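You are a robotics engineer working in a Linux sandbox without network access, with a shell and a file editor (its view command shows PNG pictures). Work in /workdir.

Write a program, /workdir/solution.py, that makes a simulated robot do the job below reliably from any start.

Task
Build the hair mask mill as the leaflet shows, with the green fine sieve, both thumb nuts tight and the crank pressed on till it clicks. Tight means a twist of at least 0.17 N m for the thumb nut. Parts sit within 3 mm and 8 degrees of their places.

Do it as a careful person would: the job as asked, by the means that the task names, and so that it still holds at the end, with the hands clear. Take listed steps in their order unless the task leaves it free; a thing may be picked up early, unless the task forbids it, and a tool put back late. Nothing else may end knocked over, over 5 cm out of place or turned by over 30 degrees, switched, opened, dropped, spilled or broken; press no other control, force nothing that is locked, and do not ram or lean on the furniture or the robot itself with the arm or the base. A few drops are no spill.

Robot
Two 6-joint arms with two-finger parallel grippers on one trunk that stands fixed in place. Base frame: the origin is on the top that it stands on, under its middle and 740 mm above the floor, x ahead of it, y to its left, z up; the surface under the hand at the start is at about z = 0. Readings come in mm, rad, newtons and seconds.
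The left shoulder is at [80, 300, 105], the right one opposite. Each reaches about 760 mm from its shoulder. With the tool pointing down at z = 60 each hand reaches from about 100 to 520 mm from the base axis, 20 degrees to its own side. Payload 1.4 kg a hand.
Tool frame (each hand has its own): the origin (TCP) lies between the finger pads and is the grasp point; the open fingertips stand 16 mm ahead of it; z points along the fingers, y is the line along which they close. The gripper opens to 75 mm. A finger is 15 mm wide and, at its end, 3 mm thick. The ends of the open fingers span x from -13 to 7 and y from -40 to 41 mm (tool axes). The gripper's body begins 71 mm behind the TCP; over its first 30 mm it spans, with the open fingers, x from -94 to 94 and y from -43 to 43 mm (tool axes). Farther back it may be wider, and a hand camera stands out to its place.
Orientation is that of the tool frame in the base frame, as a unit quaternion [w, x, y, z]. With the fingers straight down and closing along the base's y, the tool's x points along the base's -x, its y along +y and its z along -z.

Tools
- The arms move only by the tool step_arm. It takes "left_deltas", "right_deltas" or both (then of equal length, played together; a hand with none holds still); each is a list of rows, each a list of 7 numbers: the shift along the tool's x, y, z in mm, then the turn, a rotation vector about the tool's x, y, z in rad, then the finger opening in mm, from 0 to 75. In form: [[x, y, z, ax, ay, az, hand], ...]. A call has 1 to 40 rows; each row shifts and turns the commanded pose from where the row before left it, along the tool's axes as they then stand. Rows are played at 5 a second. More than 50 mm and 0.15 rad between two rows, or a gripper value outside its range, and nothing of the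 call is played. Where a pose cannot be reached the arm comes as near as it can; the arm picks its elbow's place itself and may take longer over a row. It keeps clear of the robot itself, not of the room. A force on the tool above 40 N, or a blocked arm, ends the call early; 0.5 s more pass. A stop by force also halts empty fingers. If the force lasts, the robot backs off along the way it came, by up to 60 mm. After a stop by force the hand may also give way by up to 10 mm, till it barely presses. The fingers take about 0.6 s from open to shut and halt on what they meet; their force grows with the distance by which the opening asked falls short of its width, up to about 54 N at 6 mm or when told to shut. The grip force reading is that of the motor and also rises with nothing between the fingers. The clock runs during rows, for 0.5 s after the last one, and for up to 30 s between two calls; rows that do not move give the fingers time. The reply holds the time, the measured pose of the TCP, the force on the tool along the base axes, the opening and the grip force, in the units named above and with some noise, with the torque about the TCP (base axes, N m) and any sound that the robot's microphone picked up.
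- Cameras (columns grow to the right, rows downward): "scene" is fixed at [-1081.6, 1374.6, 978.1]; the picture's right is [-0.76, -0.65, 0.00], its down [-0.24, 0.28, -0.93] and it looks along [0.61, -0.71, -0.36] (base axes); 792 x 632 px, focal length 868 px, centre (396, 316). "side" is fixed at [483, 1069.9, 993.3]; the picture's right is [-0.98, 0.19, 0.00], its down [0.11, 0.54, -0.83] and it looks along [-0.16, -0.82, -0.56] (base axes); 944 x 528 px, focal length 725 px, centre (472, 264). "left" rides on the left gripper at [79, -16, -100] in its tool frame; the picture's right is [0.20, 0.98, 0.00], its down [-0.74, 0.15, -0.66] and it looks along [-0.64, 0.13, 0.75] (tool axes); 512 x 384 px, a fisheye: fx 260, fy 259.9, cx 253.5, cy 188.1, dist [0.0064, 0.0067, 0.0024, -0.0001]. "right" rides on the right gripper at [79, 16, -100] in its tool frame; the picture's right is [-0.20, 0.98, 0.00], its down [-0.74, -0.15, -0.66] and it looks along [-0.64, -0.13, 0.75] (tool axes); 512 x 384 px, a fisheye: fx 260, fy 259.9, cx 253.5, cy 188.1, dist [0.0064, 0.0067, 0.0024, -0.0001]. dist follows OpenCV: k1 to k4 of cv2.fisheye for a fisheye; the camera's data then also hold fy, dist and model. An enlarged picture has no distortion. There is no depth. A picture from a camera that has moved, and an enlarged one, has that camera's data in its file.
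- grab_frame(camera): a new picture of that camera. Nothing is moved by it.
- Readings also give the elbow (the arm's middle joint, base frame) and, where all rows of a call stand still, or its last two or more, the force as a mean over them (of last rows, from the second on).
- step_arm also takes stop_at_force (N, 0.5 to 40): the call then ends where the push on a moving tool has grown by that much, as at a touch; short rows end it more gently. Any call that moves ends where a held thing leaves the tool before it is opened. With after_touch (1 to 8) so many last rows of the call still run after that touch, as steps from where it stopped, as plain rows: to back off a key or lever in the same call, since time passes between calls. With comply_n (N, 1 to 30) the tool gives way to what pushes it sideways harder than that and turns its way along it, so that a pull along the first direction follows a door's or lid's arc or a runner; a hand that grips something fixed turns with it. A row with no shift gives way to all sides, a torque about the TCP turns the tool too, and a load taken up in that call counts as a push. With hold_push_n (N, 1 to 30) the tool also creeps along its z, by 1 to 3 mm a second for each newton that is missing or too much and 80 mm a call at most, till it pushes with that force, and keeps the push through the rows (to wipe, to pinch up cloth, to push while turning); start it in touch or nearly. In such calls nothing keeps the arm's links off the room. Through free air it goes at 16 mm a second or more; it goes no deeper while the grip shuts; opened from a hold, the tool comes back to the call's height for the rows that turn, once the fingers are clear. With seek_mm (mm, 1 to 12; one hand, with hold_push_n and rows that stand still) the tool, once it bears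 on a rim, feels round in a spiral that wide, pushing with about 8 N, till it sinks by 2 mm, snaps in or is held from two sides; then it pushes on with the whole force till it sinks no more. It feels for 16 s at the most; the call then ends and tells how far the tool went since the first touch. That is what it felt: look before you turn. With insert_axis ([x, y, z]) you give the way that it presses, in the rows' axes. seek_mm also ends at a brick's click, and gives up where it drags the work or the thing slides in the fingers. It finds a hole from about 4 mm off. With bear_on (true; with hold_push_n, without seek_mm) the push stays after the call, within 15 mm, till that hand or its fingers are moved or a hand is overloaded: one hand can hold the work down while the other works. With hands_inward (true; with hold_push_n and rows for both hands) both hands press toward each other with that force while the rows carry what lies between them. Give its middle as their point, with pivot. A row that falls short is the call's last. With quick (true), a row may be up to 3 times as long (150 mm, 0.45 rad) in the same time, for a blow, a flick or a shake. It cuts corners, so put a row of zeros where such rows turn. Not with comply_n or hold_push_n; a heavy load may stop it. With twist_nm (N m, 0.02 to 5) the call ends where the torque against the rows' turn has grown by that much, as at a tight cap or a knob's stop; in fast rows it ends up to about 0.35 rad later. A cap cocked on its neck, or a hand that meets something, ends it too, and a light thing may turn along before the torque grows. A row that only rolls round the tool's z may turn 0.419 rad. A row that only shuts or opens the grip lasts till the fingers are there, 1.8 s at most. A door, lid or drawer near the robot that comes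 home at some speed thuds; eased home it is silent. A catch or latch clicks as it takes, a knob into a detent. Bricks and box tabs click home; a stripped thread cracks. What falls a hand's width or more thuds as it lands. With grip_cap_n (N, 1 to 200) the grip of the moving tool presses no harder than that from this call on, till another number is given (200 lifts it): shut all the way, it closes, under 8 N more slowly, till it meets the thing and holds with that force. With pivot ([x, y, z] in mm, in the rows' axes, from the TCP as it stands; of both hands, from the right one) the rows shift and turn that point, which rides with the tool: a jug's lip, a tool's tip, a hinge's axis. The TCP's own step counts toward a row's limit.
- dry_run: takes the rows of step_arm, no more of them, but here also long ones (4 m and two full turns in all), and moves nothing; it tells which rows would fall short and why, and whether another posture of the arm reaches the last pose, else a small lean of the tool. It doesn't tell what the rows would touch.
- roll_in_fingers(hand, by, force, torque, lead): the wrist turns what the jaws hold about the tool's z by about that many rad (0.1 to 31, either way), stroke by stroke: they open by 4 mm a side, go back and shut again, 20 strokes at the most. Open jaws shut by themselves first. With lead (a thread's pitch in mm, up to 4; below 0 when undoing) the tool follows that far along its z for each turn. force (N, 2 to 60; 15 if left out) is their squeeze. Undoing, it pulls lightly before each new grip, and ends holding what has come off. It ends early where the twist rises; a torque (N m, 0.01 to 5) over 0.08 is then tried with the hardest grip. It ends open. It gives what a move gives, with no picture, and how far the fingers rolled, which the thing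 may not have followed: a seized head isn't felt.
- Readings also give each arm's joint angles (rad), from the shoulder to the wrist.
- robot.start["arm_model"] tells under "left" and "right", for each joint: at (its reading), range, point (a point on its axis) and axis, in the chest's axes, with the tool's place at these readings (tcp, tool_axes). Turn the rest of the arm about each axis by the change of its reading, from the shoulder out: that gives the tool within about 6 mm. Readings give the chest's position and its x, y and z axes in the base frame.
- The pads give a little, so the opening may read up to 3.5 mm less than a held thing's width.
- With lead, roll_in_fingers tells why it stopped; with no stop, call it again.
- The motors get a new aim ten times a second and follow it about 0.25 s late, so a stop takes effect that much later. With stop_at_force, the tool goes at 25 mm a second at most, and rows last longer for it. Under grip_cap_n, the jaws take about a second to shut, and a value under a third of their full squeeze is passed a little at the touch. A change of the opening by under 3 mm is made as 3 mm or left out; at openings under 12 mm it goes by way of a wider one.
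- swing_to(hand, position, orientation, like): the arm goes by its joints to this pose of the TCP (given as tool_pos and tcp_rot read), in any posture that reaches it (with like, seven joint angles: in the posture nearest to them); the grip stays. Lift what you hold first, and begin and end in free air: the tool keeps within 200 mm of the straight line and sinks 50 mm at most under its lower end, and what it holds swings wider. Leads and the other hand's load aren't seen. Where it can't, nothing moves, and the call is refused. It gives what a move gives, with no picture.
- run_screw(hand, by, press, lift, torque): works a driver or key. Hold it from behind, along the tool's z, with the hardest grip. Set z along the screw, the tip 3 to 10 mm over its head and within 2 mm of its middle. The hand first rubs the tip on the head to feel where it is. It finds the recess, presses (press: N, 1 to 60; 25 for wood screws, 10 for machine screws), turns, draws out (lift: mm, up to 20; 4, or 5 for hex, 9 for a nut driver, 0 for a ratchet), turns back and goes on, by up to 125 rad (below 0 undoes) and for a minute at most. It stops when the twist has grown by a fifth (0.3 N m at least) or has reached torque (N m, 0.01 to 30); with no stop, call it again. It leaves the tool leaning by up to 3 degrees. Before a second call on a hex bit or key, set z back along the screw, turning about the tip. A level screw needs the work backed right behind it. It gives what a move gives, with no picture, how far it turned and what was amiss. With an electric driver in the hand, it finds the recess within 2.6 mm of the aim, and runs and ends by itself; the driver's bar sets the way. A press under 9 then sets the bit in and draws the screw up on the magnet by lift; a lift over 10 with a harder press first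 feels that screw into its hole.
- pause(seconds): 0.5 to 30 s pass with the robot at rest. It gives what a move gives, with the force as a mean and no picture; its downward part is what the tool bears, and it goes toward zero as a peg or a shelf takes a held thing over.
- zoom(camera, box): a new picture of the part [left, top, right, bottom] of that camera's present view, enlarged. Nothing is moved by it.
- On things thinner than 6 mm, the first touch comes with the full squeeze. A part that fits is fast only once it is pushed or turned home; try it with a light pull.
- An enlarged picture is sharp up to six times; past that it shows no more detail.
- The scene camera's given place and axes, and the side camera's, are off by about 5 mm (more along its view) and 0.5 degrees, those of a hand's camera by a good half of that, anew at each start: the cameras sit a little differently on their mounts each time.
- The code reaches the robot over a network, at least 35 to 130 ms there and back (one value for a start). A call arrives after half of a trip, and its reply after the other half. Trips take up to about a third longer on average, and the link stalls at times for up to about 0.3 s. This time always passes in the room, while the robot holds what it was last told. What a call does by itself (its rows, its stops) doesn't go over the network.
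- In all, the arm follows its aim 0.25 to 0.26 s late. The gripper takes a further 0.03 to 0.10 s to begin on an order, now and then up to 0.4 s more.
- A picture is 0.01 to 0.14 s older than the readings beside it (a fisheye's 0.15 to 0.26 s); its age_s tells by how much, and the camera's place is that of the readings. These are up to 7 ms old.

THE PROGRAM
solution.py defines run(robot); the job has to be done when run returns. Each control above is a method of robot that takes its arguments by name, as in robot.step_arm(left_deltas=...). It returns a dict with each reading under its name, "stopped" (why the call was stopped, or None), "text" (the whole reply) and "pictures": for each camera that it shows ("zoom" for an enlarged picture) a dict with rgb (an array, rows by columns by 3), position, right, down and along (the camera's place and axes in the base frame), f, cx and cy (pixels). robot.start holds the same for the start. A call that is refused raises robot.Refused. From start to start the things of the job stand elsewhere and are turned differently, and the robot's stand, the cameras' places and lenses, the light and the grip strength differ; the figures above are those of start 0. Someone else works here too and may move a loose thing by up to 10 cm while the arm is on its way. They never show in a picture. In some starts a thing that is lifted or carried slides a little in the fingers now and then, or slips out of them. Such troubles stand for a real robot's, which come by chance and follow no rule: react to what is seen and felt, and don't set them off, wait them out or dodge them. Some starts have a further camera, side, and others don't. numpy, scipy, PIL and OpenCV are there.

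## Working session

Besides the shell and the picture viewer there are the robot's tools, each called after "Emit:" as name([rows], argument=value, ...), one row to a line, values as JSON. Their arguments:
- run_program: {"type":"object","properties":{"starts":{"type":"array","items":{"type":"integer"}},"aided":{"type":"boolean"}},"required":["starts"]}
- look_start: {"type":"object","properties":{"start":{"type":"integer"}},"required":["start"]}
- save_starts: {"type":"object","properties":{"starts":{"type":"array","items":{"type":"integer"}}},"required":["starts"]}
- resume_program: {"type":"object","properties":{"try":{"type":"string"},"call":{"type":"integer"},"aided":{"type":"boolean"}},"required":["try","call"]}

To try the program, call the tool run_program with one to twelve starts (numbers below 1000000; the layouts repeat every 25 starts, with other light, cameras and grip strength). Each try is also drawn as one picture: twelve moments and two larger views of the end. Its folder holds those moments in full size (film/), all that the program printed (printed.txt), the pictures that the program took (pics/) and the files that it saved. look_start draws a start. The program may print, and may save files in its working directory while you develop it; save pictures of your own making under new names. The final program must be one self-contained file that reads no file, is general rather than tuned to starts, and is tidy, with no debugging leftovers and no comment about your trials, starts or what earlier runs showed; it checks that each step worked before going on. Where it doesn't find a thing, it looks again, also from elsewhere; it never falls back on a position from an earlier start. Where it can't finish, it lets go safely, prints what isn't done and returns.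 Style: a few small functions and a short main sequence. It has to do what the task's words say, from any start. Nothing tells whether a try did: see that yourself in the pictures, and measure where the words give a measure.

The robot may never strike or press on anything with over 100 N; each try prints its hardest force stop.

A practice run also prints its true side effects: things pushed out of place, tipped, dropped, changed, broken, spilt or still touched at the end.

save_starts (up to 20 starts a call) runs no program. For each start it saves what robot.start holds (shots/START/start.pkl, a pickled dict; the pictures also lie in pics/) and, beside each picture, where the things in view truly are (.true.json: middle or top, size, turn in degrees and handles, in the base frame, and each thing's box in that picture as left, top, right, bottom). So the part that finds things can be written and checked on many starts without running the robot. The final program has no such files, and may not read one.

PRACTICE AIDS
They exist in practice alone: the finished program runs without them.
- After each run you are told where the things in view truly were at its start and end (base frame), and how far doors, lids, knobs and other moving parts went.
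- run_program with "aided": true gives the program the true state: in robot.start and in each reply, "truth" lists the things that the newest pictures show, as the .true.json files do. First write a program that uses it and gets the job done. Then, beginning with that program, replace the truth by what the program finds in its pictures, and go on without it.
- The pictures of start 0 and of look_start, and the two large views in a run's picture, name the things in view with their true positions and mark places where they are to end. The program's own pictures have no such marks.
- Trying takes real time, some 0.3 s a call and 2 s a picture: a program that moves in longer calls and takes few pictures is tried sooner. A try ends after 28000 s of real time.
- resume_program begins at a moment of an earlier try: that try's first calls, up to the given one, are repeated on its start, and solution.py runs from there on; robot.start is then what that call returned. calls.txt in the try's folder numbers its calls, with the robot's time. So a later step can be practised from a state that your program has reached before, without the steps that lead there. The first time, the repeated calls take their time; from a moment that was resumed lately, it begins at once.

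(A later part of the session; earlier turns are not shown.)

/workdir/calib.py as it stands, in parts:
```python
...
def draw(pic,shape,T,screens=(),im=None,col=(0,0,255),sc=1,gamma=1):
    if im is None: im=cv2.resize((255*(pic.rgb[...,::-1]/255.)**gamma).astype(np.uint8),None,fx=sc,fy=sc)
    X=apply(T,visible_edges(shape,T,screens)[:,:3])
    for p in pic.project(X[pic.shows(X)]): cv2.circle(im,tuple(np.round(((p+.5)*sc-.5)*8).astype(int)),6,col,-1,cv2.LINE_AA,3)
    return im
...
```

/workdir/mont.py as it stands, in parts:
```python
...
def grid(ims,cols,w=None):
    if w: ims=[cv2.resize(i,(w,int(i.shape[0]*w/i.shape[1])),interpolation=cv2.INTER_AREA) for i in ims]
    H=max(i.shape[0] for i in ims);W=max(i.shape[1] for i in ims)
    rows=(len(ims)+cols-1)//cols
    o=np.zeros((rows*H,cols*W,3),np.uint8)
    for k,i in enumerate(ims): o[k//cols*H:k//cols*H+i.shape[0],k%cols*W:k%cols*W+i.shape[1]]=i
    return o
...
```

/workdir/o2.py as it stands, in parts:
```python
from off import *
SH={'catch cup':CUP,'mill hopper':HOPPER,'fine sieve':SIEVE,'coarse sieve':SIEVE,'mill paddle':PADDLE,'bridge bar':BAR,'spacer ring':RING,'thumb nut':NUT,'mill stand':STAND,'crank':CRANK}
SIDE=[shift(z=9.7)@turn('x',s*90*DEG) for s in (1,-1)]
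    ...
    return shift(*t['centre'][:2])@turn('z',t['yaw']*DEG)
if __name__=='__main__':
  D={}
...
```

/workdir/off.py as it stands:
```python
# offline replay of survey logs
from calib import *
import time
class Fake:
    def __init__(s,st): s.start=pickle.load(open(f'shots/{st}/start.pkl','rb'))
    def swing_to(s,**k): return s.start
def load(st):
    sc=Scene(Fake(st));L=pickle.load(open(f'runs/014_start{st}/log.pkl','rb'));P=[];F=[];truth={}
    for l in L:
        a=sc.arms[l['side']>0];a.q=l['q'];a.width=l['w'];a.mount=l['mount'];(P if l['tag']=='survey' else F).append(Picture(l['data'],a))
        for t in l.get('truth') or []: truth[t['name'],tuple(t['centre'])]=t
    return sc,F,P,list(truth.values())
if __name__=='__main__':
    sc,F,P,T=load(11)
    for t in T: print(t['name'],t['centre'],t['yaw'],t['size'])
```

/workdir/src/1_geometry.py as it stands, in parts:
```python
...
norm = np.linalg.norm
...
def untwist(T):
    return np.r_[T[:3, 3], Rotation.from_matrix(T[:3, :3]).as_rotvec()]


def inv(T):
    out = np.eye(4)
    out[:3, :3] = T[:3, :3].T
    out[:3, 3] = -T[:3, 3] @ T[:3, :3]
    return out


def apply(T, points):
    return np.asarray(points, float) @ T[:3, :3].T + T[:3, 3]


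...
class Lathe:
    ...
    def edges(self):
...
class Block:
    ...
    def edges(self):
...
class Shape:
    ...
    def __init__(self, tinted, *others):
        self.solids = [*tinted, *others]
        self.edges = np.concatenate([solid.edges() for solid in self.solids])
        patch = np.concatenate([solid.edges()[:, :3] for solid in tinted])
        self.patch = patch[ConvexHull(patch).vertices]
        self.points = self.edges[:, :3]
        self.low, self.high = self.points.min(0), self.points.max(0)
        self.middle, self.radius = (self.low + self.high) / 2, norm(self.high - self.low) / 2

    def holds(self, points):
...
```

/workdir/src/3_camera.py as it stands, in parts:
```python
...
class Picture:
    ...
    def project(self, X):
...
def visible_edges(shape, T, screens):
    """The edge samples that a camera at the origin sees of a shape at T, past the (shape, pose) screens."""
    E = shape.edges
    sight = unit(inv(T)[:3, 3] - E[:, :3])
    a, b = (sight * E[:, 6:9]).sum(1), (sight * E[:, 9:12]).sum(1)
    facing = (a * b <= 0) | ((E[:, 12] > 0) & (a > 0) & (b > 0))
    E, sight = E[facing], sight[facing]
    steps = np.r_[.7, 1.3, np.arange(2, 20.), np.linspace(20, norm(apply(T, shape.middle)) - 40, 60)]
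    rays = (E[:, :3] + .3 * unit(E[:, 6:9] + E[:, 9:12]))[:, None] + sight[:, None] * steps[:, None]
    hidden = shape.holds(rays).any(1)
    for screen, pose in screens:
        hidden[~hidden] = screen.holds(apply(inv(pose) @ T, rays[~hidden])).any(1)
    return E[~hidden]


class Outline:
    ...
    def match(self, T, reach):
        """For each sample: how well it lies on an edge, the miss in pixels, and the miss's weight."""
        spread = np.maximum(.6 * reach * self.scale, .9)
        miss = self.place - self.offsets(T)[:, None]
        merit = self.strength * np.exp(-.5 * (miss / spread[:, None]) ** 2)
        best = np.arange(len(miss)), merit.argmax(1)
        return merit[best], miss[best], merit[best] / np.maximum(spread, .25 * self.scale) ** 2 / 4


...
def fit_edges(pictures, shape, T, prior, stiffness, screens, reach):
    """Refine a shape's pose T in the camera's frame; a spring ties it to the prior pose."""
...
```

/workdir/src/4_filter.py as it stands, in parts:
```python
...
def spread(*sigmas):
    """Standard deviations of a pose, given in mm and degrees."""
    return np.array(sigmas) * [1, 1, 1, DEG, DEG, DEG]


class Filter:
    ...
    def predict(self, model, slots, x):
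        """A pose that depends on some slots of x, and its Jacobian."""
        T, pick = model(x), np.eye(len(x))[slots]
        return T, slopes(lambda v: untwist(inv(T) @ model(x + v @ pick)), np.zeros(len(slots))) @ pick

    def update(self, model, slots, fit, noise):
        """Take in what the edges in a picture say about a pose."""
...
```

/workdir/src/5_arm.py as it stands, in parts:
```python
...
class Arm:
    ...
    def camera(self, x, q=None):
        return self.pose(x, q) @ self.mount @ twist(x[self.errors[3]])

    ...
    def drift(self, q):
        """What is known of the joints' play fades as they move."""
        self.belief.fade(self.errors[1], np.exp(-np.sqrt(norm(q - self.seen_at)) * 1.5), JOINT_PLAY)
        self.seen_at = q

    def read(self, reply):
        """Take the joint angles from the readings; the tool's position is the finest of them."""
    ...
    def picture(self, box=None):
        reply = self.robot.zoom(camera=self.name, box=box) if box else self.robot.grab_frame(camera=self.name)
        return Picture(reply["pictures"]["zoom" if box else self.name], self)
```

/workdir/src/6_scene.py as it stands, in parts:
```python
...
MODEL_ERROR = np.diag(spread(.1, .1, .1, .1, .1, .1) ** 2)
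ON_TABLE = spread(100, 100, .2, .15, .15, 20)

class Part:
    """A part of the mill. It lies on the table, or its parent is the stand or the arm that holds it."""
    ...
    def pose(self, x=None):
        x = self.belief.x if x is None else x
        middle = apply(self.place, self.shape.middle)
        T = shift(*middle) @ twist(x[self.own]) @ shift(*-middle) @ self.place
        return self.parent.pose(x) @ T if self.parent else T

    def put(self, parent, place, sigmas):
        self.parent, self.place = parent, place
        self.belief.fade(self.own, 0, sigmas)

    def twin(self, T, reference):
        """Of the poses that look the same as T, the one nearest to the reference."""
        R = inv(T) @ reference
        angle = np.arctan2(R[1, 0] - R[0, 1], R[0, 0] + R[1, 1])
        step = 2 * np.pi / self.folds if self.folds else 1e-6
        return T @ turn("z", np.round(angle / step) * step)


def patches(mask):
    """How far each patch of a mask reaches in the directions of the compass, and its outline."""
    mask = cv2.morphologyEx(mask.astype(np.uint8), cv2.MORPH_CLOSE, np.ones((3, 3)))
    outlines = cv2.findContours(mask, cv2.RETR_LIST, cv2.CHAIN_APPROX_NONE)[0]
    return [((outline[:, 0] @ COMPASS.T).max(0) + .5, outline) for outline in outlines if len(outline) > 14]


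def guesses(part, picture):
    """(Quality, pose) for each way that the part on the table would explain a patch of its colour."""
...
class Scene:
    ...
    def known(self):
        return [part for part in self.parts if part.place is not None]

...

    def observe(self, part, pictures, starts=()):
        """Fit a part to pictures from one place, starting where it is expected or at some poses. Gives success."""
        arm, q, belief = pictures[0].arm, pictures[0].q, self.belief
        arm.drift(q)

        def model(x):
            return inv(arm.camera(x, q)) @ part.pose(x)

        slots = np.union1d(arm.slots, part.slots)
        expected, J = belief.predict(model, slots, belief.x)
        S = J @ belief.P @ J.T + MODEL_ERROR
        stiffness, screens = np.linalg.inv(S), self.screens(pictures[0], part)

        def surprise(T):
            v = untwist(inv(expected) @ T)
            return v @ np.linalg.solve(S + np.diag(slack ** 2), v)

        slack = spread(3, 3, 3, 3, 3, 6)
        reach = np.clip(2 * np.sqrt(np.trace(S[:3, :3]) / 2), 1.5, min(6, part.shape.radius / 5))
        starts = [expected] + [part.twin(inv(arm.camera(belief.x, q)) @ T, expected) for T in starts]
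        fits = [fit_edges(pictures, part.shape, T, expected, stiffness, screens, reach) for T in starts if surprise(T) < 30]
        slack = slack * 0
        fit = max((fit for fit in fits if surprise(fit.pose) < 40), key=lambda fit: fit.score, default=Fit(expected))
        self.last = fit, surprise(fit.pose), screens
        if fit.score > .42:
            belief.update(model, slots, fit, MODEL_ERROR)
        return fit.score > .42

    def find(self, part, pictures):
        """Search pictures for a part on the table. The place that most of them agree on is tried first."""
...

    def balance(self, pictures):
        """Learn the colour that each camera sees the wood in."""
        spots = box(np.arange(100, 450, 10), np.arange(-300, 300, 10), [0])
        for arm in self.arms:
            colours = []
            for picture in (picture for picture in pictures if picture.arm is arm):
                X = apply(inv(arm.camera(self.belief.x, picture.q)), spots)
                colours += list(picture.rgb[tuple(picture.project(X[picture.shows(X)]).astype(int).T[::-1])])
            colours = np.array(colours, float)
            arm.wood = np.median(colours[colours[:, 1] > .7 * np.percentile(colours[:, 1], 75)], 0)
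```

View /workdir/pics/a.png

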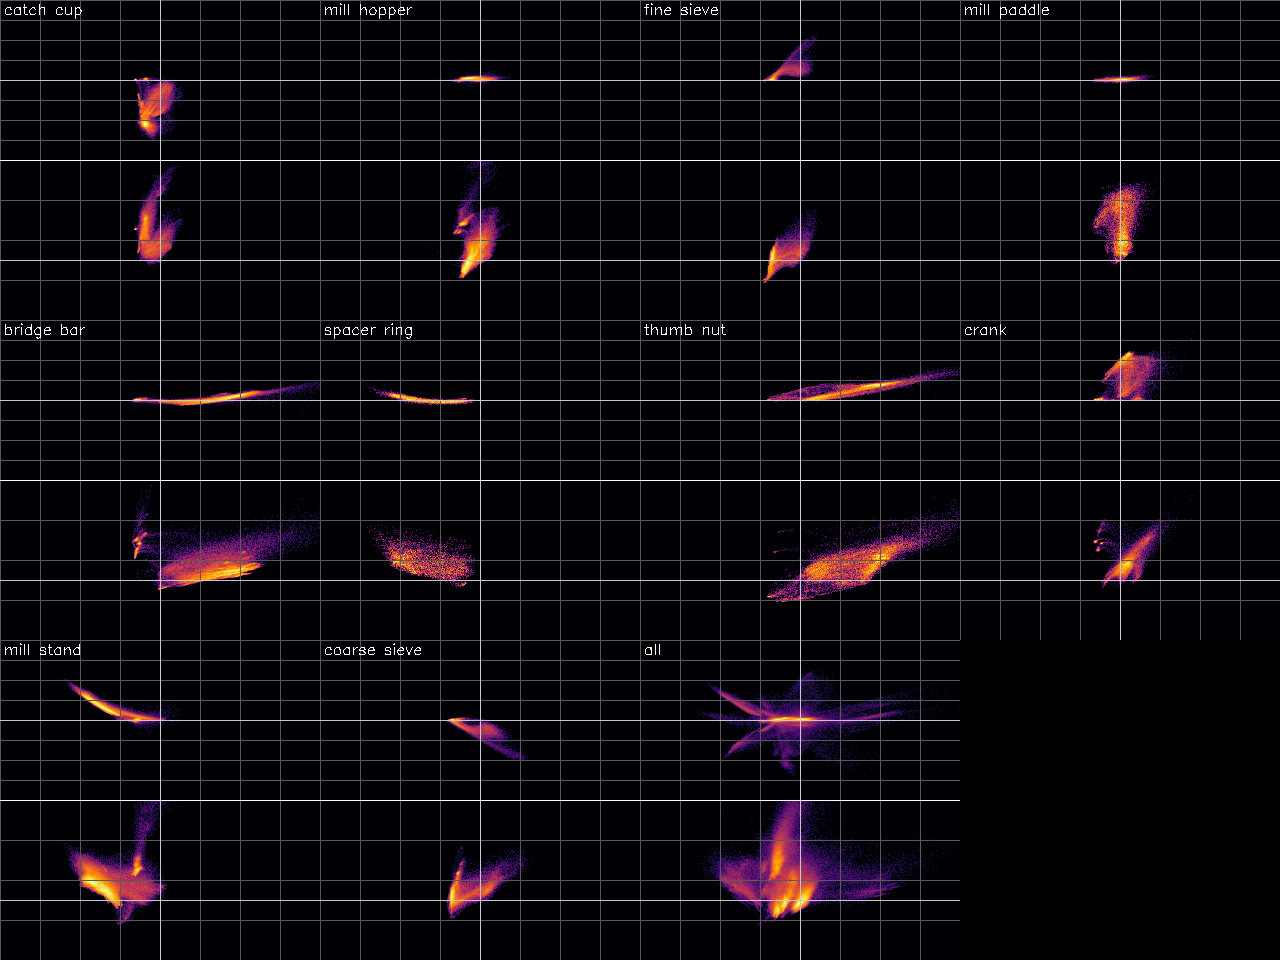

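```bash
cd /workdir && python3 - <<'EOF'
s=open('src/6_scene.py').read()
s=s.replace('''def patches(mask):
    """How far each patch of a mask reaches in the directions of the compass, and its outline."""
    mask = cv2.morphologyEx(mask.astype(np.uint8), cv2.MORPH_CLOSE, np.ones((3, 3)))
    outlines = cv2.findContours(mask, cv2.RETR_LIST, cv2.CHAIN_APPROX_NONE)[0]
    return [((outline[:, 0] @ COMPASS.T).max(0) + .5, outline) for outline in outlines if len(outline) > 14]
''','''def patches(tint):
    """The outline of each tinted patch, and how far it reaches in the directions of the compass."""
    for level in (.65, 1, 1.4):
        mask = cv2.morphologyEx((tint > level).astype(np.uint8), cv2.MORPH_CLOSE, np.ones((3, 3)))
        outlines, nesting = cv2.findContours(mask, cv2.RETR_CCOMP, cv2.CHAIN_APPROX_NONE)
        for k, outline in enumerate(outlines):
            if len(outline) > 14 and nesting[0, k, 3] < 0:
                yield (outline[:, 0] @ COMPASS.T).max(0) + .5, outline
''')
open('src/6_scene.py','w').write(s)
EOF
cat > o3.py <<'EOF'
from off import *
from o2 import tpose,SIDE
UP=[np.eye(4)]
KIT=[('mill stand',STAND,lambda w,r,l:-w/1.25,2,UP),('catch cup',CUP,lambda w,r,l:r/.9,0,UP),('mill hopper',HOPPER,lambda w,r,l:-w/.25*(l>-.9)*(w>-.9),2,UP),('fine sieve',SIEVE,lambda w,r,l:-r/.4,0,UP),
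('mill paddle',PADDLE,lambda w,r,l:-l/.9,3,UP),('bridge bar',BAR,lambda w,r,l:w/.9,2,UP),('thumb nut',NUT,lambda w,r,l:w/.8,0,UP),('thumb nut',NUT,lambda w,r,l:w/.8,0,UP),('spacer ring',RING,lambda w,r,l:-w/.9,0,UP),('crank',CRANK,lambda w,r,l:-r/.9,1,SIDE)]
def survey(st,verbose=True):
    sc,F,P,T=load(st);sc.balance(P);t0=time.time();rep=[]
    ob=sc.observe;log=[]
    def o(*a):
        r=ob(*a);log.append(r);return r
    sc.observe=o
    for k in KIT:
        p=Part(sc.belief,*k);sc.parts.append(p);log.clear();ok=sc.find(p,P)
        R=sc.ranked;rival=max([v for v,_,U in R if ok and norm(apply(U,p.shape.middle)-apply(p.pose(),p.shape.middle))>30],default=0)
        rep.append((sum(log),R[0][0] if R else 0,rival))
    S=sc.parts[0];ts=[t for t in T if t['name']=='mill stand'][0]
    # best rigid alignment to truth
    E=[];U=[]
    for p in sc.parts:
        if p.place is None: E.append(None);U.append(None);continue
        m=apply(p.pose(),p.shape.middle);t=min([t for t in T if t['name']==p.name],key=lambda t:norm(m-t['centre']));E.append(m[:2]);U.append(t['centre'][:2])
    e=np.array([a for a in E if a is not None]);u=np.array([a for a in U if a is not None]);g=norm(e-u,axis=1)<30
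    M=cv2.estimateAffinePartial2D(e[g],u[g],method=cv2.RANSAC,ransacReprojThreshold=8)[0];scale=np.hypot(*M[0,:2])
    if verbose: print(st,f'{time.time()-t0:.0f}s scale {scale:.3f}',' | '.join(f"{p.name.split()[-1]} n{r[0]} v{r[1]:.1f}/{r[2]:.1f} "+('MISSING' if a is None else f"e{norm(M@np.r_[a,1]-b):.1f}") for p,r,a,b in zip(sc.parts,rep,E,U)))
    return sc,F,P,T
if __name__=='__main__':
  for st in (3,5,9,11,12,14,21,22): survey(st)
EOF
export OMP_NUM_THREADS=1; time python3 o3.py
```

```text
3 8s scale 0.998 stand n7 v3.7/3.6 e1.9 | cup n2 v2.7/0.0 e2.2 | hopper n4 v2.7/1.1 e0.8 | sieve n1 v1.8/1.2 e1.4 | paddle n5 v5.7/0.8 e6.2 | bar n6 v4.3/0.0 e0.4 | nut n7 v7.8/6.8 e1.4 | nut n6 v6.8/1.5 e0.9 | ring n3 v3.9/1.8 e1.7 | crank n5 v6.0/1.0 e24.0
5 9s scale 1.001 stand n10 v7.6/0.0 e0.7 | cup n6 v5.3/0.2 e1.8 | hopper n4 v3.0/0.5 e1.0 | sieve n9 v8.1/1.9 e1.3 | paddle n5 v4.5/0.3 e1.7 | bar n11 v7.0/0.0 e0.4 | nut n6 v7.4/5.6 e0.8 | nut n7 v5.6/1.2 e0.7 | ring n5 v6.8/1.0 e0.1 | crank n6 v6.3/0.4 e24.0
9 11s scale 1.005 stand n9 v6.3/6.2 e0.3 | cup n8 v5.8/0.4 e1.4 | hopper n6 v4.0/0.5 e3.1 | sieve n9 v9.6/2.2 e0.1 | paddle n6 v5.7/0.5 e4.5 | bar n10 v8.4/0.0 e1.4 | nut n7 v7.5/6.8 e0.8 | nut n6 v6.8/2.1 e1.5 | ring n7 v8.0/2.0 e1.4 | crank n8 v8.1/0.5 e0.8
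11 11s scale 0.998 stand n10 v6.6/0.0 e0.9 | cup n7 v6.6/0.0 e3.7 | hopper n9 v6.9/1.3 e0.3 | sieve n9 v8.7/1.1 e1.4 | paddle n6 v4.9/0.5 e5.0 | bar n10 v6.7/0.0 e0.1 | nut n8 v7.8/6.9 e0.4 | nut n5 v6.9/1.7 e1.2 | ring n7 v7.8/2.7 e0.7 | crank n6 v6.9/0.8 e22.3
12 9s scale 1.000 stand n10 v7.4/0.0 e0.7 | cup n7 v5.9/0.0 e1.8 | hopper n9 v5.6/0.4 e0.9 | sieve n9 v8.5/1.9 e1.7 | paddle n8 v3.7/0.1 e5.1 | bar n9 v5.4/0.0 e0.8 | nut n8 v8.1/7.3 e0.5 | nut n9 v7.3/1.9 e0.6 | ring n5 v5.8/1.2 e0.9 | crank n5 v5.7/0.7 e24.4
14 9s scale 1.003 stand n9 v4.8/0.0 e0.7 | cup n8 v6.7/0.0 e1.3 | hopper n3 v3.0/1.3 e0.3 | sieve n5 v5.7/0.4 e1.7 | paddle n2 v2.4/0.7 e1.5 | bar n9 v6.1/0.0 e0.4 | nut n7 v8.4/6.8 e0.9 | nut n6 v6.8/1.9 e1.5 | ring n4 v3.1/2.9 e2.1 | crank n8 v7.4/1.2 e1.2
21 9s scale 0.997 stand n10 v4.6/4.6 e0.8 | cup n3 v3.7/0.0 e2.0 | hopper n4 v3.1/1.3 e0.4 | sieve n3 v4.2/0.3 e1.0 | paddle n3 v3.1/0.5 e1.1 | bar n7 v5.7/0.0 e0.4 | nut n7 v7.3/6.7 e1.2 | nut n9 v6.7/1.8 e1.9 | ring n4 v5.8/2.5 e1.3 | crank n9 v7.6/1.1 e0.9
22 9s scale 0.999 stand n9 v6.5/6.4 e0.9 | cup n4 v3.7/0.4 e1.6 | hopper n6 v5.5/1.3 e0.7 | sieve n2 v2.8/1.8 e1.3 | paddle n6 v3.3/0.4 e5.3 | bar n10 v8.0/0.0 e0.8 | nut n9 v10.2/8.7 e0.7 | nut n9 v8.7/1.4 e0.7 | ring n5 v7.6/4.5 e1.0 | crank n6 v6.4/1.0 e0.8
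real	1m14.571s
user	1m14.606s
sys	0m0.497s
```

```bash
cd /workdir && python3 - <<'EOF'
s=open('src/1_geometry.py').read()
s=s.replace("        self.middle, self.radius = (self.low + self.high) / 2, norm(self.high - self.low) / 2\n","        self.middle = self.points.mean(0)\n        self.radius = norm(self.points - self.middle, axis=1).max()\n")
open('src/1_geometry.py','w').write(s)
s=open('src/6_scene.py').read()
a=s.index('    def observe(self');b=s.index('    def balance')
s=s[:a]+'''    def fit(self, part, pictures, starts=()):
        """The best plausible fit of a part to pictures from one place, begun where it is expected and at starts."""
        pictures[0].arm.drift(pictures[0].q)
        expected, J = self.belief.predict(*part.seen_in(pictures[0]), self.belief.x)
        S = J @ self.belief.P @ J.T + MODEL_ERROR
        stiffness, screens = np.linalg.inv(S), self.screens(pictures[0], part)

        def surprise(T, slack):
            v = untwist(inv(expected) @ T)
            return v @ np.linalg.solve(S + np.diag(slack ** 2), v)

        reach = np.clip(2 * np.sqrt(np.trace(S[:3, :3]) / 2), 1.5, min(6, part.shape.radius / 4))
        starts = [expected] + [part.twin(expected @ inv(part.pose()) @ T, expected) for T in starts]
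        fits = [fit_edges(pictures, part.shape, T, expected, stiffness, screens, reach)
                for T in starts if surprise(T, spread(3, 3, 3, 3, 3, 6)) < 30]
        return max((fit for fit in fits if surprise(fit.pose, np.zeros(6)) < 40),
                   key=lambda fit: fit.score, default=Fit(expected))

    def observe(self, part, pictures, starts=()):
        """Correct the belief by a part's edges. Tells whether they were seen."""
        fit = self.fit(part, pictures, starts)
        if fit.score > GOOD_FIT:
            self.belief.update(*part.seen_in(pictures[0]), fit, MODEL_ERROR)
        return fit.score > GOOD_FIT

    def sightings(self, part, picture):
        """(Weight, pose) for each free place on the table where a picture seems to show a part."""
        taken, found = [other.pose() for other in self.known() if other is not part], []
        for quality, T in sorted(guesses(part, picture), key=lambda guess: -guess[0]):
            if quality > .1 and all(part.gap(T, U) > 8 for U in taken):
                taken.append(T)
                part.put(None, T, ON_TABLE)
                found.append((np.sqrt(quality) * (self.fit(part, [picture]).score - GOOD_FIT), T))
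        return [(weight, T) for weight, T in found if weight > 0]

    def find(self, part, pictures):
        """Search pictures for a part on the table and take the place that they agree on most."""
        found, near = [self.sightings(part, picture) for picture in pictures], max(12, .4 * part.shape.radius)
        self.ranked = ranked = [(weight + sum(max((w for w, U in some if part.gap(T, U) < near), default=0) for some in found), k, T)
                  for k, some in enumerate(found) for weight, T in some]
        part.place = None
        if ranked:
            _, first, T = max(ranked, key=lambda entry: entry[0])
            part.put(None, T, ON_TABLE)
            for k in sorted(range(len(pictures)), key=lambda k: (k != first, not found[k])):
                self.observe(part, [pictures[k]], [U for _, U in found[k]])
        return bool(ranked)

'''+s[b:]
s=s.replace('''    def twin(self''','''    def seen_in(self, picture):
        """The part's pose in a camera's frame as a function of the corrections, and the slots that matter."""
        return lambda x: inv(picture.arm.camera(x, picture.q)) @ self.pose(x), np.union1d(picture.arm.slots, self.slots)

    def gap(self, T, U):
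        return norm(apply(T - U, [[0, 0, 0], self.shape.middle]), axis=1).max()

    def twin(self''')
s=s.replace("ON_TABLE = ","GOOD_FIT = .42\nON_TABLE = ")
open('src/6_scene.py','w').write(s)
s=open('o3.py').read()
s=s.replace("R[0][0] if R else 0","max(r[0] for r in R) if R else 0").replace("norm(apply(U,p.shape.middle)-apply(p.pose(),p.shape.middle))>30","p.gap(U,p.pose())>(20 if p.shape is not STAND else 80)").replace("m=apply(p.pose(),p.shape.middle);","m=apply(p.pose(),(p.shape.low+p.shape.high)/2 if p.shape is CRANK else [0,0,20]);")
open('o3.py','w').write(s)
EOF
export OMP_NUM_THREADS=1; time python3 o3.py
```

```text
3 10s scale 1.000 stand n7 v1.0/0.0 e2.0 | cup n2 v0.8/0.0 e2.5 | hopper n4 v0.5/0.0 e0.6 | sieve n1 v0.5/0.1 e1.0 | paddle n5 v0.9/0.0 e3.8 | bar n6 v1.3/0.0 e0.3 | nut n7 v2.4/2.3 e0.8 | nut n6 v2.3/0.5 e0.8 | ring n3 v0.6/0.3 e1.2 | crank n6 v1.4/0.8 e1.0
5 11s scale 0.997 stand n7 v1.7/0.0 e1.0 | cup n6 v1.2/0.0 e2.0 | hopper n4 v0.2/0.0 e0.9 | sieve n9 v2.0/0.0 e2.0 | paddle n5 v0.6/0.0 e1.0 | bar n10 v2.3/0.0 e0.7 | nut n5 v2.1/2.1 e0.9 | nut n6 v2.1/0.0 e1.0 | ring n5 v1.0/0.0 e0.3 | crank n7 v1.1/0.3 e0.2
9 13s scale 1.003 stand n10 v1.5/0.0 e0.1 | cup n8 v1.4/0.0 e1.3 | hopper n6 v0.4/0.0 e2.1 | sieve n9 v3.1/0.0 e0.3 | paddle n6 v1.1/0.0 e2.4 | bar n10 v3.7/0.0 e0.9 | nut n7 v3.1/2.4 e0.3 | nut n6 v2.4/0.5 e0.9 | ring n7 v2.0/0.0 e0.7 | crank n8 v2.3/1.4 e0.3
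11 13s scale 1.000 stand n7 v2.2/0.0 e3.1 | cup n5 v1.6/1.2 e4.6 | hopper n9 v1.3/0.2 e1.7 | sieve n9 v2.6/0.0 e0.6 | paddle n6 v0.8/0.0 e2.9 | bar n9 v2.9/0.0 e0.8 | nut n8 v3.0/2.0 e0.4 | nut n5 v2.0/0.1 e0.3 | ring n7 v1.6/0.2 e0.1 | crank n7 v1.7/0.9 e2.5
12 11s scale 1.001 stand n9 v2.0/0.0 e0.9 | cup n7 v1.4/0.0 e1.1 | hopper n9 v0.9/0.0 e0.6 | sieve n9 v3.0/0.0 e1.2 | paddle n8 v0.6/0.0 e2.6 | bar n9 v2.0/0.0 e0.5 | nut n8 v3.1/2.4 e0.4 | nut n9 v2.5/0.1 e0.4 | ring n5 v1.3/0.0 e0.3 | crank n7 v1.4/1.2 e0.2
14 10s scale 1.000 stand n9 v1.2/0.0 e0.4 | cup n8 v1.3/0.0 e1.7 | hopper n3 v0.4/0.0 e1.0 | sieve n5 v1.9/0.0 e2.2 | paddle n2 v0.5/0.0 e2.4 | bar n9 v2.3/0.0 e0.9 | nut n8 v2.7/2.1 e0.9 | nut n6 v2.0/0.4 e1.7 | ring n4 v0.5/0.2 e1.1 | crank n7 v2.0/1.5 e1.5
21 10s scale 1.000 stand n10 v1.1/0.0 e0.7 | cup n3 v1.0/0.0 e2.9 | hopper n4 v0.4/0.0 e0.6 | sieve n3 v0.9/0.0 e0.3 | paddle n3 v0.6/0.1 e2.4 | bar n7 v2.0/0.0 e0.1 | nut n7 v2.2/2.2 e0.7 | nut n9 v2.3/0.7 e1.6 | ring n1 v0.5/0.5 e294.2 | crank n9 v1.9/1.2 e0.5
22 11s scale 0.998 stand n9 v1.5/0.0 e0.7 | cup n4 v0.7/0.0 e1.2 | hopper n6 v0.7/0.0 e0.7 | sieve n2 v0.7/0.0 e0.6 | paddle n6 v0.5/0.0 e2.4 | bar n10 v3.1/0.0 e0.7 | nut n9 v3.6/3.0 e0.4 | nut n9 v3.1/0.1 e0.6 | ring n5 v1.2/0.4 e1.0 | crank n6 v1.3/0.7 e0.1
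real	1m28.654s
user	1m28.534s
sys	0m0.644s
```

```bash
cd /workdir && cat > o4.py <<'EOF'
from o3 import *
ims=[]
def crop(p,S,T,h=40):
    C=inv(p.arm.camera(sc.belief.x,p.q))@T;u=p.project(apply(C,S.middle));im=cv2.copyMakeBorder(draw(p,S,C,sc=4),4*h,4*h,4*h,4*h,0);u=(u*4).astype(int);return im[u[1]:u[1]+8*h,u[0]:u[0]+8*h]
sc,F,P,T=survey(21);p=sc.parts[8];sc.find(p,P)
for v,k,U in sorted(sc.ranked,key=lambda r:-r[0])[:6]: print(round(v,2),k,U[:3,3]);ims.append(crop(P[k],RING,U))
sc,F,P,T=survey(11);p=sc.parts[1];sc.find(p,P)
for v,k,U in sorted(sc.ranked,key=lambda r:-r[0])[:6]: print(round(v,2),k,U[:3,3]);ims.append(crop(P[k],CUP,U))
cv2.imwrite('pics/a.png',grid(ims,6,w=280))
for a in sc.arms: x=sc.belief.x;print('   ',np.degrees(x[a.errors[0]]),x[a.errors[2]]*[1,1,1,57,57,57],x[a.errors[3]]*[1,1,1,57,57,57])
EOF
export OMP_NUM_THREADS=1; time python3 o4.py
```

```text
21 11s scale 1.000 stand n10 v1.1/0.0 e0.7 | cup n3 v1.0/0.0 e2.9 | hopper n4 v0.4/0.0 e0.6 | sieve n3 v0.9/0.0 e0.3 | paddle n3 v0.6/0.1 e2.4 | bar n7 v2.0/0.0 e0.1 | nut n7 v2.2/2.2 e0.7 | nut n9 v2.3/0.7 e1.6 | ring n1 v0.5/0.5 e294.2 | crank n9 v1.9/1.2 e0.5
0.49 6 [ 466.4  -500.64    0.  ]
0.43 5 [ 463.85 -502.22    0.  ]
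0.42 9 [ 466.38 -504.1    -0.  ]
0.11 6 [ 723.95 -645.66    0.  ]
0.1 10 [398.62  84.89   0.  ]
0.09 7 [410.63  89.16  -0.  ]
11 13s scale 1.000 stand n7 v2.2/0.0 e3.1 | cup n5 v1.6/1.2 e4.6 | hopper n9 v1.3/0.2 e1.7 | sieve n9 v2.6/0.0 e0.6 | paddle n6 v0.8/0.0 e2.9 | bar n9 v2.9/0.0 e0.8 | nut n8 v3.0/2.0 e0.4 | nut n5 v2.0/0.1 e0.3 | ring n7 v1.6/0.2 e0.1 | crank n7 v1.7/0.9 e2.5
2.05 4 [ 427.35 -411.89    0.  ]
2.03 9 [ 425.99 -412.34    0.  ]
2.0 8 [ 422.33 -411.14    0.  ]
1.98 5 [ 423.71 -408.89    0.  ]
1.91 6 [ 427.66 -407.69    0.  ]
1.88 3 [ 423.46 -410.74    0.  ]
    [-0.08 -0.33  0.51 -0.26 -0.46 -0.02] [-0.99  0.89  2.44 -0.56 -0.03  0.13] [-0.73  0.93 -4.73 -0.22  0.02  0.06]
    [ 0.01 -0.35  1.25 -1.25 -1.   -0.02] [ 0.66 -0.92 -3.47  0.17 -1.12 -0.1 ] [ 1.67  0.62  0.01 -0.1  -0.05 -0.13]
real	0m25.852s
user	0m25.678s
sys	0m0.328s
```

View /workdir/pics/a.png

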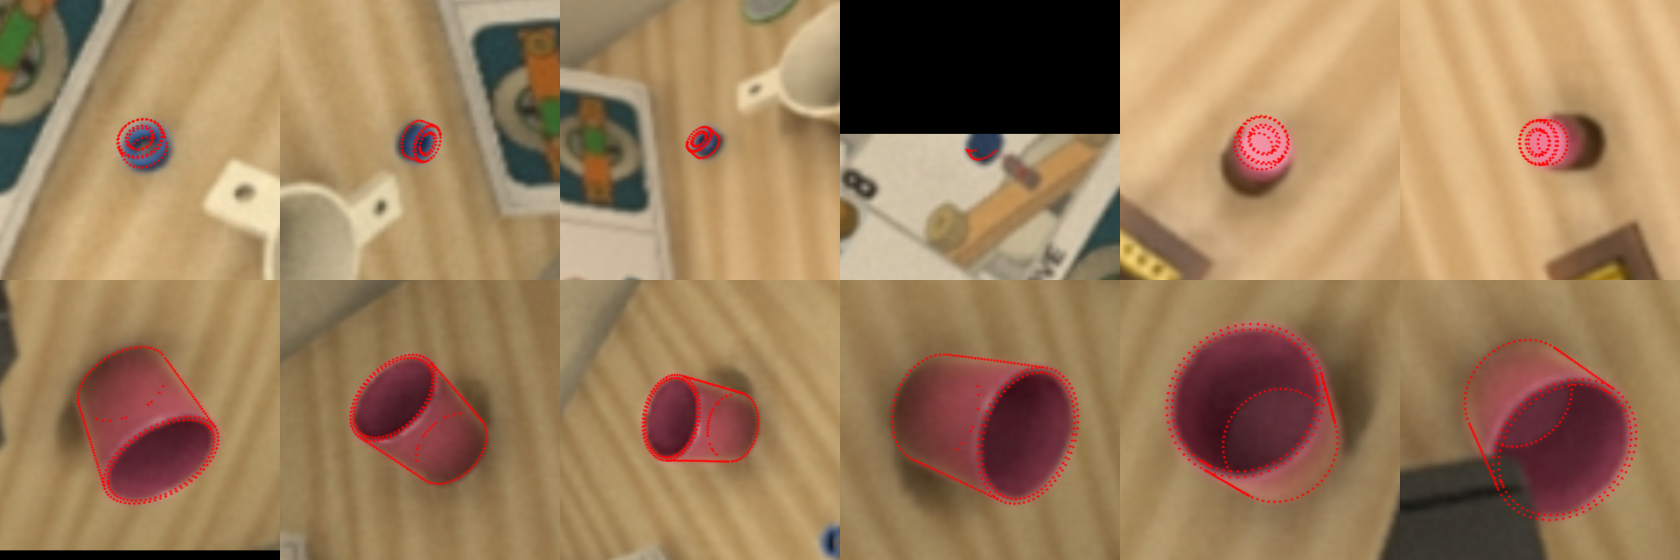

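```bash
cd /workdir && python3 - <<'EOF'
s=open('src/3_camera.py').read()
s=s.replace("np.linspace(20, norm(apply(T, shape.middle)) - 40, 60)]","np.arange(20, 80, 1.7), np.linspace(80, norm(apply(T, shape.middle)), 40)]")
s=s.replace("merit[best] / np.maximum(spread, .25 * self.scale) ** 2 / 4","merit[best] / np.maximum(spread, .25 * self.scale) ** 2 / max(4, len(miss) / 30)")
open('src/3_camera.py','w').write(s)
s=open('o3.py').read()
s=s.replace("lambda w,r,l:-w/.9,0","lambda w,r,l:-w/1.1*(r<.4),0")
s=s.replace("    sc.observe=o\n","""    sc.observe=o
    up=sc.belief.update
    def u(model,slots,fit,noise):
        T,J=sc.belief.predict(model,slots,sc.belief.x);S=J@sc.belief.P@J.T+noise;v=untwist(inv(T)@fit.pose)
        SUR.setdefault(sc.parts[-1].name,[]).append(v@np.linalg.solve(S,v));up(model,slots,fit,noise)
    sc.belief.update=u
""").replace("def survey","SUR={}\ndef survey")
s=s.replace("22): survey(st)","""22):
    sc=survey(st)[0];x=sc.belief.x
    for a in sc.arms: print('   ',np.degrees(x[a.errors[0]]),x[a.errors[2]]*[1,1,1,57,57,57],x[a.errors[3]]*[1,1,1,57,57,57])
  print('sd',np.sqrt(np.diag(sc.belief.P))[a.slots].reshape(4,6)*[[57]*6,[57]*6,[1,1,1,57,57,57],[1,1,1,57,57,57]])
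  for n,v in SUR.items(): print(n,np.percentile(v,[25,50,75,90,100]))""")
open('o3.py','w').write(s)
EOF
export OMP_NUM_THREADS=1; time python3 o3.py
```

```text
3 10s scale 0.998 stand n6 v1.0/0.0 e1.4 | cup n2 v0.8/0.0 e1.8 | hopper n4 v0.5/0.0 e0.7 | sieve n1 v0.5/0.1 e0.8 | paddle n5 v0.9/0.0 e3.7 | bar n7 v1.6/0.0 e0.6 | nut n7 v2.4/2.1 e0.7 | nut n6 v2.3/0.5 e0.8 | ring n3 v0.6/0.0 e1.0 | crank n8 v1.4/0.7 e1.0
    [ 1.26 -1.04  0.21 -3.27 -1.53 -4.42] [-5.77  1.87 -1.4  -0.06  0.09  0.31] [-1.21  2.16 -1.09 -0.21 -0.1  -0.11]
    [-0.23 -0.43  1.19 -0.78  2.   -2.48] [ 5.65 -2.39  0.59  0.13 -0.36 -0.06] [ 1.04  0.49 -0.78 -0.19  0.08 -0.04]
5 10s scale 0.995 stand n7 v1.6/0.0 e0.9 | cup n5 v1.1/0.5 e1.3 | hopper n5 v0.2/0.0 e0.5 | sieve n9 v1.9/0.3 e1.5 | paddle n5 v0.6/0.0 e1.4 | bar n10 v2.2/0.0 e1.0 | nut n7 v2.2/2.2 e1.2 | nut n6 v2.2/0.0 e0.7 | ring n5 v1.0/0.0 e0.4 | crank n7 v1.1/1.1 e0.7
    [ 0.02 -0.58  1.28  0.27 -0.37 -3.69] [ 4.18  0.02 -0.9  -0.42 -0.78  0.03] [ 2.3   2.86 -8.21 -0.23 -0.06 -0.26]
    [-0.18  0.23  0.49 -2.14 -0.71  1.52] [-6.08 -1.21  0.32  0.22 -0.68 -0.06] [ 1.41  2.25 -2.02  0.09 -0.   -0.05]
9 13s scale 1.001 stand n10 v1.4/0.0 e0.3 | cup n8 v1.5/0.0 e1.3 | hopper n6 v0.4/0.0 e1.7 | sieve n9 v3.1/0.0 e0.3 | paddle n6 v1.2/0.0 e2.1 | bar n10 v3.6/0.0 e0.5 | nut n7 v3.1/2.4 e0.4 | nut n6 v2.4/0.4 e0.9 | ring n7 v2.0/0.0 e0.6 | crank n8 v2.3/1.4 e0.2
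    [ 1.13 -0.02  0.83 -1.93 -0.85  1.66] [-7.07 -0.68 -1.02 -0.13 -0.92  0.33] [ 0.62  2.37 -4.97 -0.22  0.15  0.13]
    [0.15 0.01 0.95 4.88 1.59 2.24] [ 7.3   0.3  -5.72  0.5  -0.5   0.02] [ 1.38  1.01 -1.49 -0.03  0.12  0.07]
11 13s scale 0.997 stand n10 v2.1/0.0 e1.1 | cup n7 v2.2/0.0 e3.4 | hopper n9 v1.4/0.1 e0.7 | sieve n9 v2.6/0.0 e0.6 | paddle n6 v0.9/0.0 e2.9 | bar n10 v3.3/0.0 e0.2 | nut n8 v3.0/2.0 e0.5 | nut n5 v2.0/0.1 e0.6 | ring n8 v1.5/0.1 e0.5 | crank n7 v1.7/0.9 e2.0
    [ 0.11 -0.43  0.42 -0.3  -0.35  0.06] [-0.71  0.05 -0.34 -0.19 -0.48  0.04] [ 0.17  1.43 -4.07 -0.16 -0.06 -0.06]
    [ 0.02 -0.26  1.06 -1.2  -0.97 -0.09] [ 0.77  0.19 -1.64  0.2  -0.79 -0.02] [ 1.86  0.87 -0.03 -0.06 -0.06 -0.16]
12 11s scale 0.999 stand n10 v2.0/0.0 e0.7 | cup n7 v1.6/0.0 e1.0 | hopper n9 v0.9/0.0 e0.6 | sieve n9 v3.0/0.0 e1.1 | paddle n8 v0.6/0.0 e2.6 | bar n9 v2.0/0.0 e0.6 | nut n8 v3.0/2.5 e0.3 | nut n9 v2.5/0.2 e0.5 | ring n6 v1.3/0.0 e0.1 | crank n6 v1.5/1.3 e0.3
    [ 0.74 -0.27  0.43 -1.93 -1.07 -0.04] [-7.05  1.14 -3.2  -0.13 -0.5   0.2 ] [-1.71  2.24 -4.08 -0.14 -0.18 -0.06]
    [ 0.36  0.17  0.51  2.49  0.51 -2.23] [ 6.94 -1.2  -5.22  0.29 -0.74  0.07] [ 0.1   1.31  0.84  0.08 -0.05 -0.1 ]
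14 10s scale 0.997 stand n9 v1.2/0.0 e0.4 | cup n8 v1.8/0.0 e1.3 | hopper n4 v0.4/0.0 e0.7 | sieve n5 v1.8/0.0 e1.8 | paddle n2 v0.5/0.0 e2.2 | bar n9 v2.2/0.0 e1.1 | nut n7 v2.7/1.6 e0.9 | nut n6 v1.6/0.4 e2.0 | ring n4 v0.5/0.4 e1.3 | crank n7 v2.1/1.4 e1.2
    [-0.05 -0.53  0.37 -0.59  0.07 -0.78] [ 2.14  0.62 -2.48  0.1  -0.06 -0.01] [0.68 2.83 3.25 0.01 0.23 0.15]
    [-0.41  0.65 -0.35 -2.02  0.99 -1.5 ] [-2.25 -0.6  -0.88  0.16 -0.27 -0.11] [ 0.45  0.69  3.42  0.   -0.02 -0.08]
21 10s scale 0.996 stand n10 v1.1/0.0 e0.2 | cup n3 v1.0/0.0 e2.7 | hopper n4 v0.4/0.0 e0.1 | sieve n3 v0.9/0.0 e0.7 | paddle n3 v0.6/0.1 e2.5 | bar n8 v2.2/0.0 e0.4 | nut n7 v2.3/2.3 e1.0 | nut n9 v2.3/0.7 e1.8 | ring n5 v1.4/0.5 e1.1 | crank n9 v1.9/1.2 e0.4
    [ 0.2  -1.01  0.94 -1.19 -1.88 -1.92] [-1.6   0.75  1.2  -0.07  0.16  0.04] [ 1.42  2.    0.82 -0.15  0.15  0.02]
    [-0.95  0.98 -0.01 -3.44  1.04 -1.24] [-4.05  1.15  5.69  0.11 -0.36 -0.28] [-0.18  1.27 -3.21 -0.12 -0.09 -0.1 ]
22 11s scale 0.995 stand n9 v1.5/0.0 e0.7 | cup n4 v0.8/0.0 e0.9 | hopper n6 v0.6/0.0 e0.7 | sieve n2 v0.6/0.0 e0.9 | paddle n6 v0.5/0.0 e2.5 | bar n10 v3.1/0.0 e0.5 | nut n9 v3.6/3.0 e0.3 | nut n9 v3.1/0.1 e0.8 | ring n5 v1.2/0.0 e1.2 | crank n6 v1.3/0.7 e0.1
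    [-0.03 -0.42  0.74 -1.68  2.03 -0.44] [ 1.5   0.34 -0.91 -0.27 -0.4   0.03] [-0.68  2.89  0.9  -0.13 -0.06 -0.01]
    [-0.17  0.7   0.42 -0.9   2.94  0.17] [-1.83 -0.74 -0.39  0.21 -0.4  -0.06] [ 0.91  2.32 -0.11 -0.1  -0.04 -0.09]
sd [[ 1.3   0.48  0.59  0.44  0.19  0.29]
 [ 0.15  0.2   0.2   0.2   0.15  0.15]
 [12.01 10.1   2.83  0.27  0.3   0.92]
 [ 1.06  1.39  1.43  0.17  0.19  0.22]]
mill stand [0.76 1.35 2.24 3.75 5.88]
catch cup [0.37 0.61 1.32 2.13 7.11]
mill hopper [0.17 0.32 0.75 0.89 2.62]
fine sieve [0.3  0.55 0.76 1.34 2.2 ]
mill paddle [0.07 0.3  1.1  1.78 4.62]
bridge bar [0.17 0.38 0.74 1.06 3.49]
thumb nut [0.1  0.38 0.78 1.33 7.48]
spacer ring [0.06 0.19 0.61 1.27 1.82]
crank [0.17 0.28 0.63 1.08 2.47]
real	1m30.119s
user	1m30.119s
sys	0m0.497s
```

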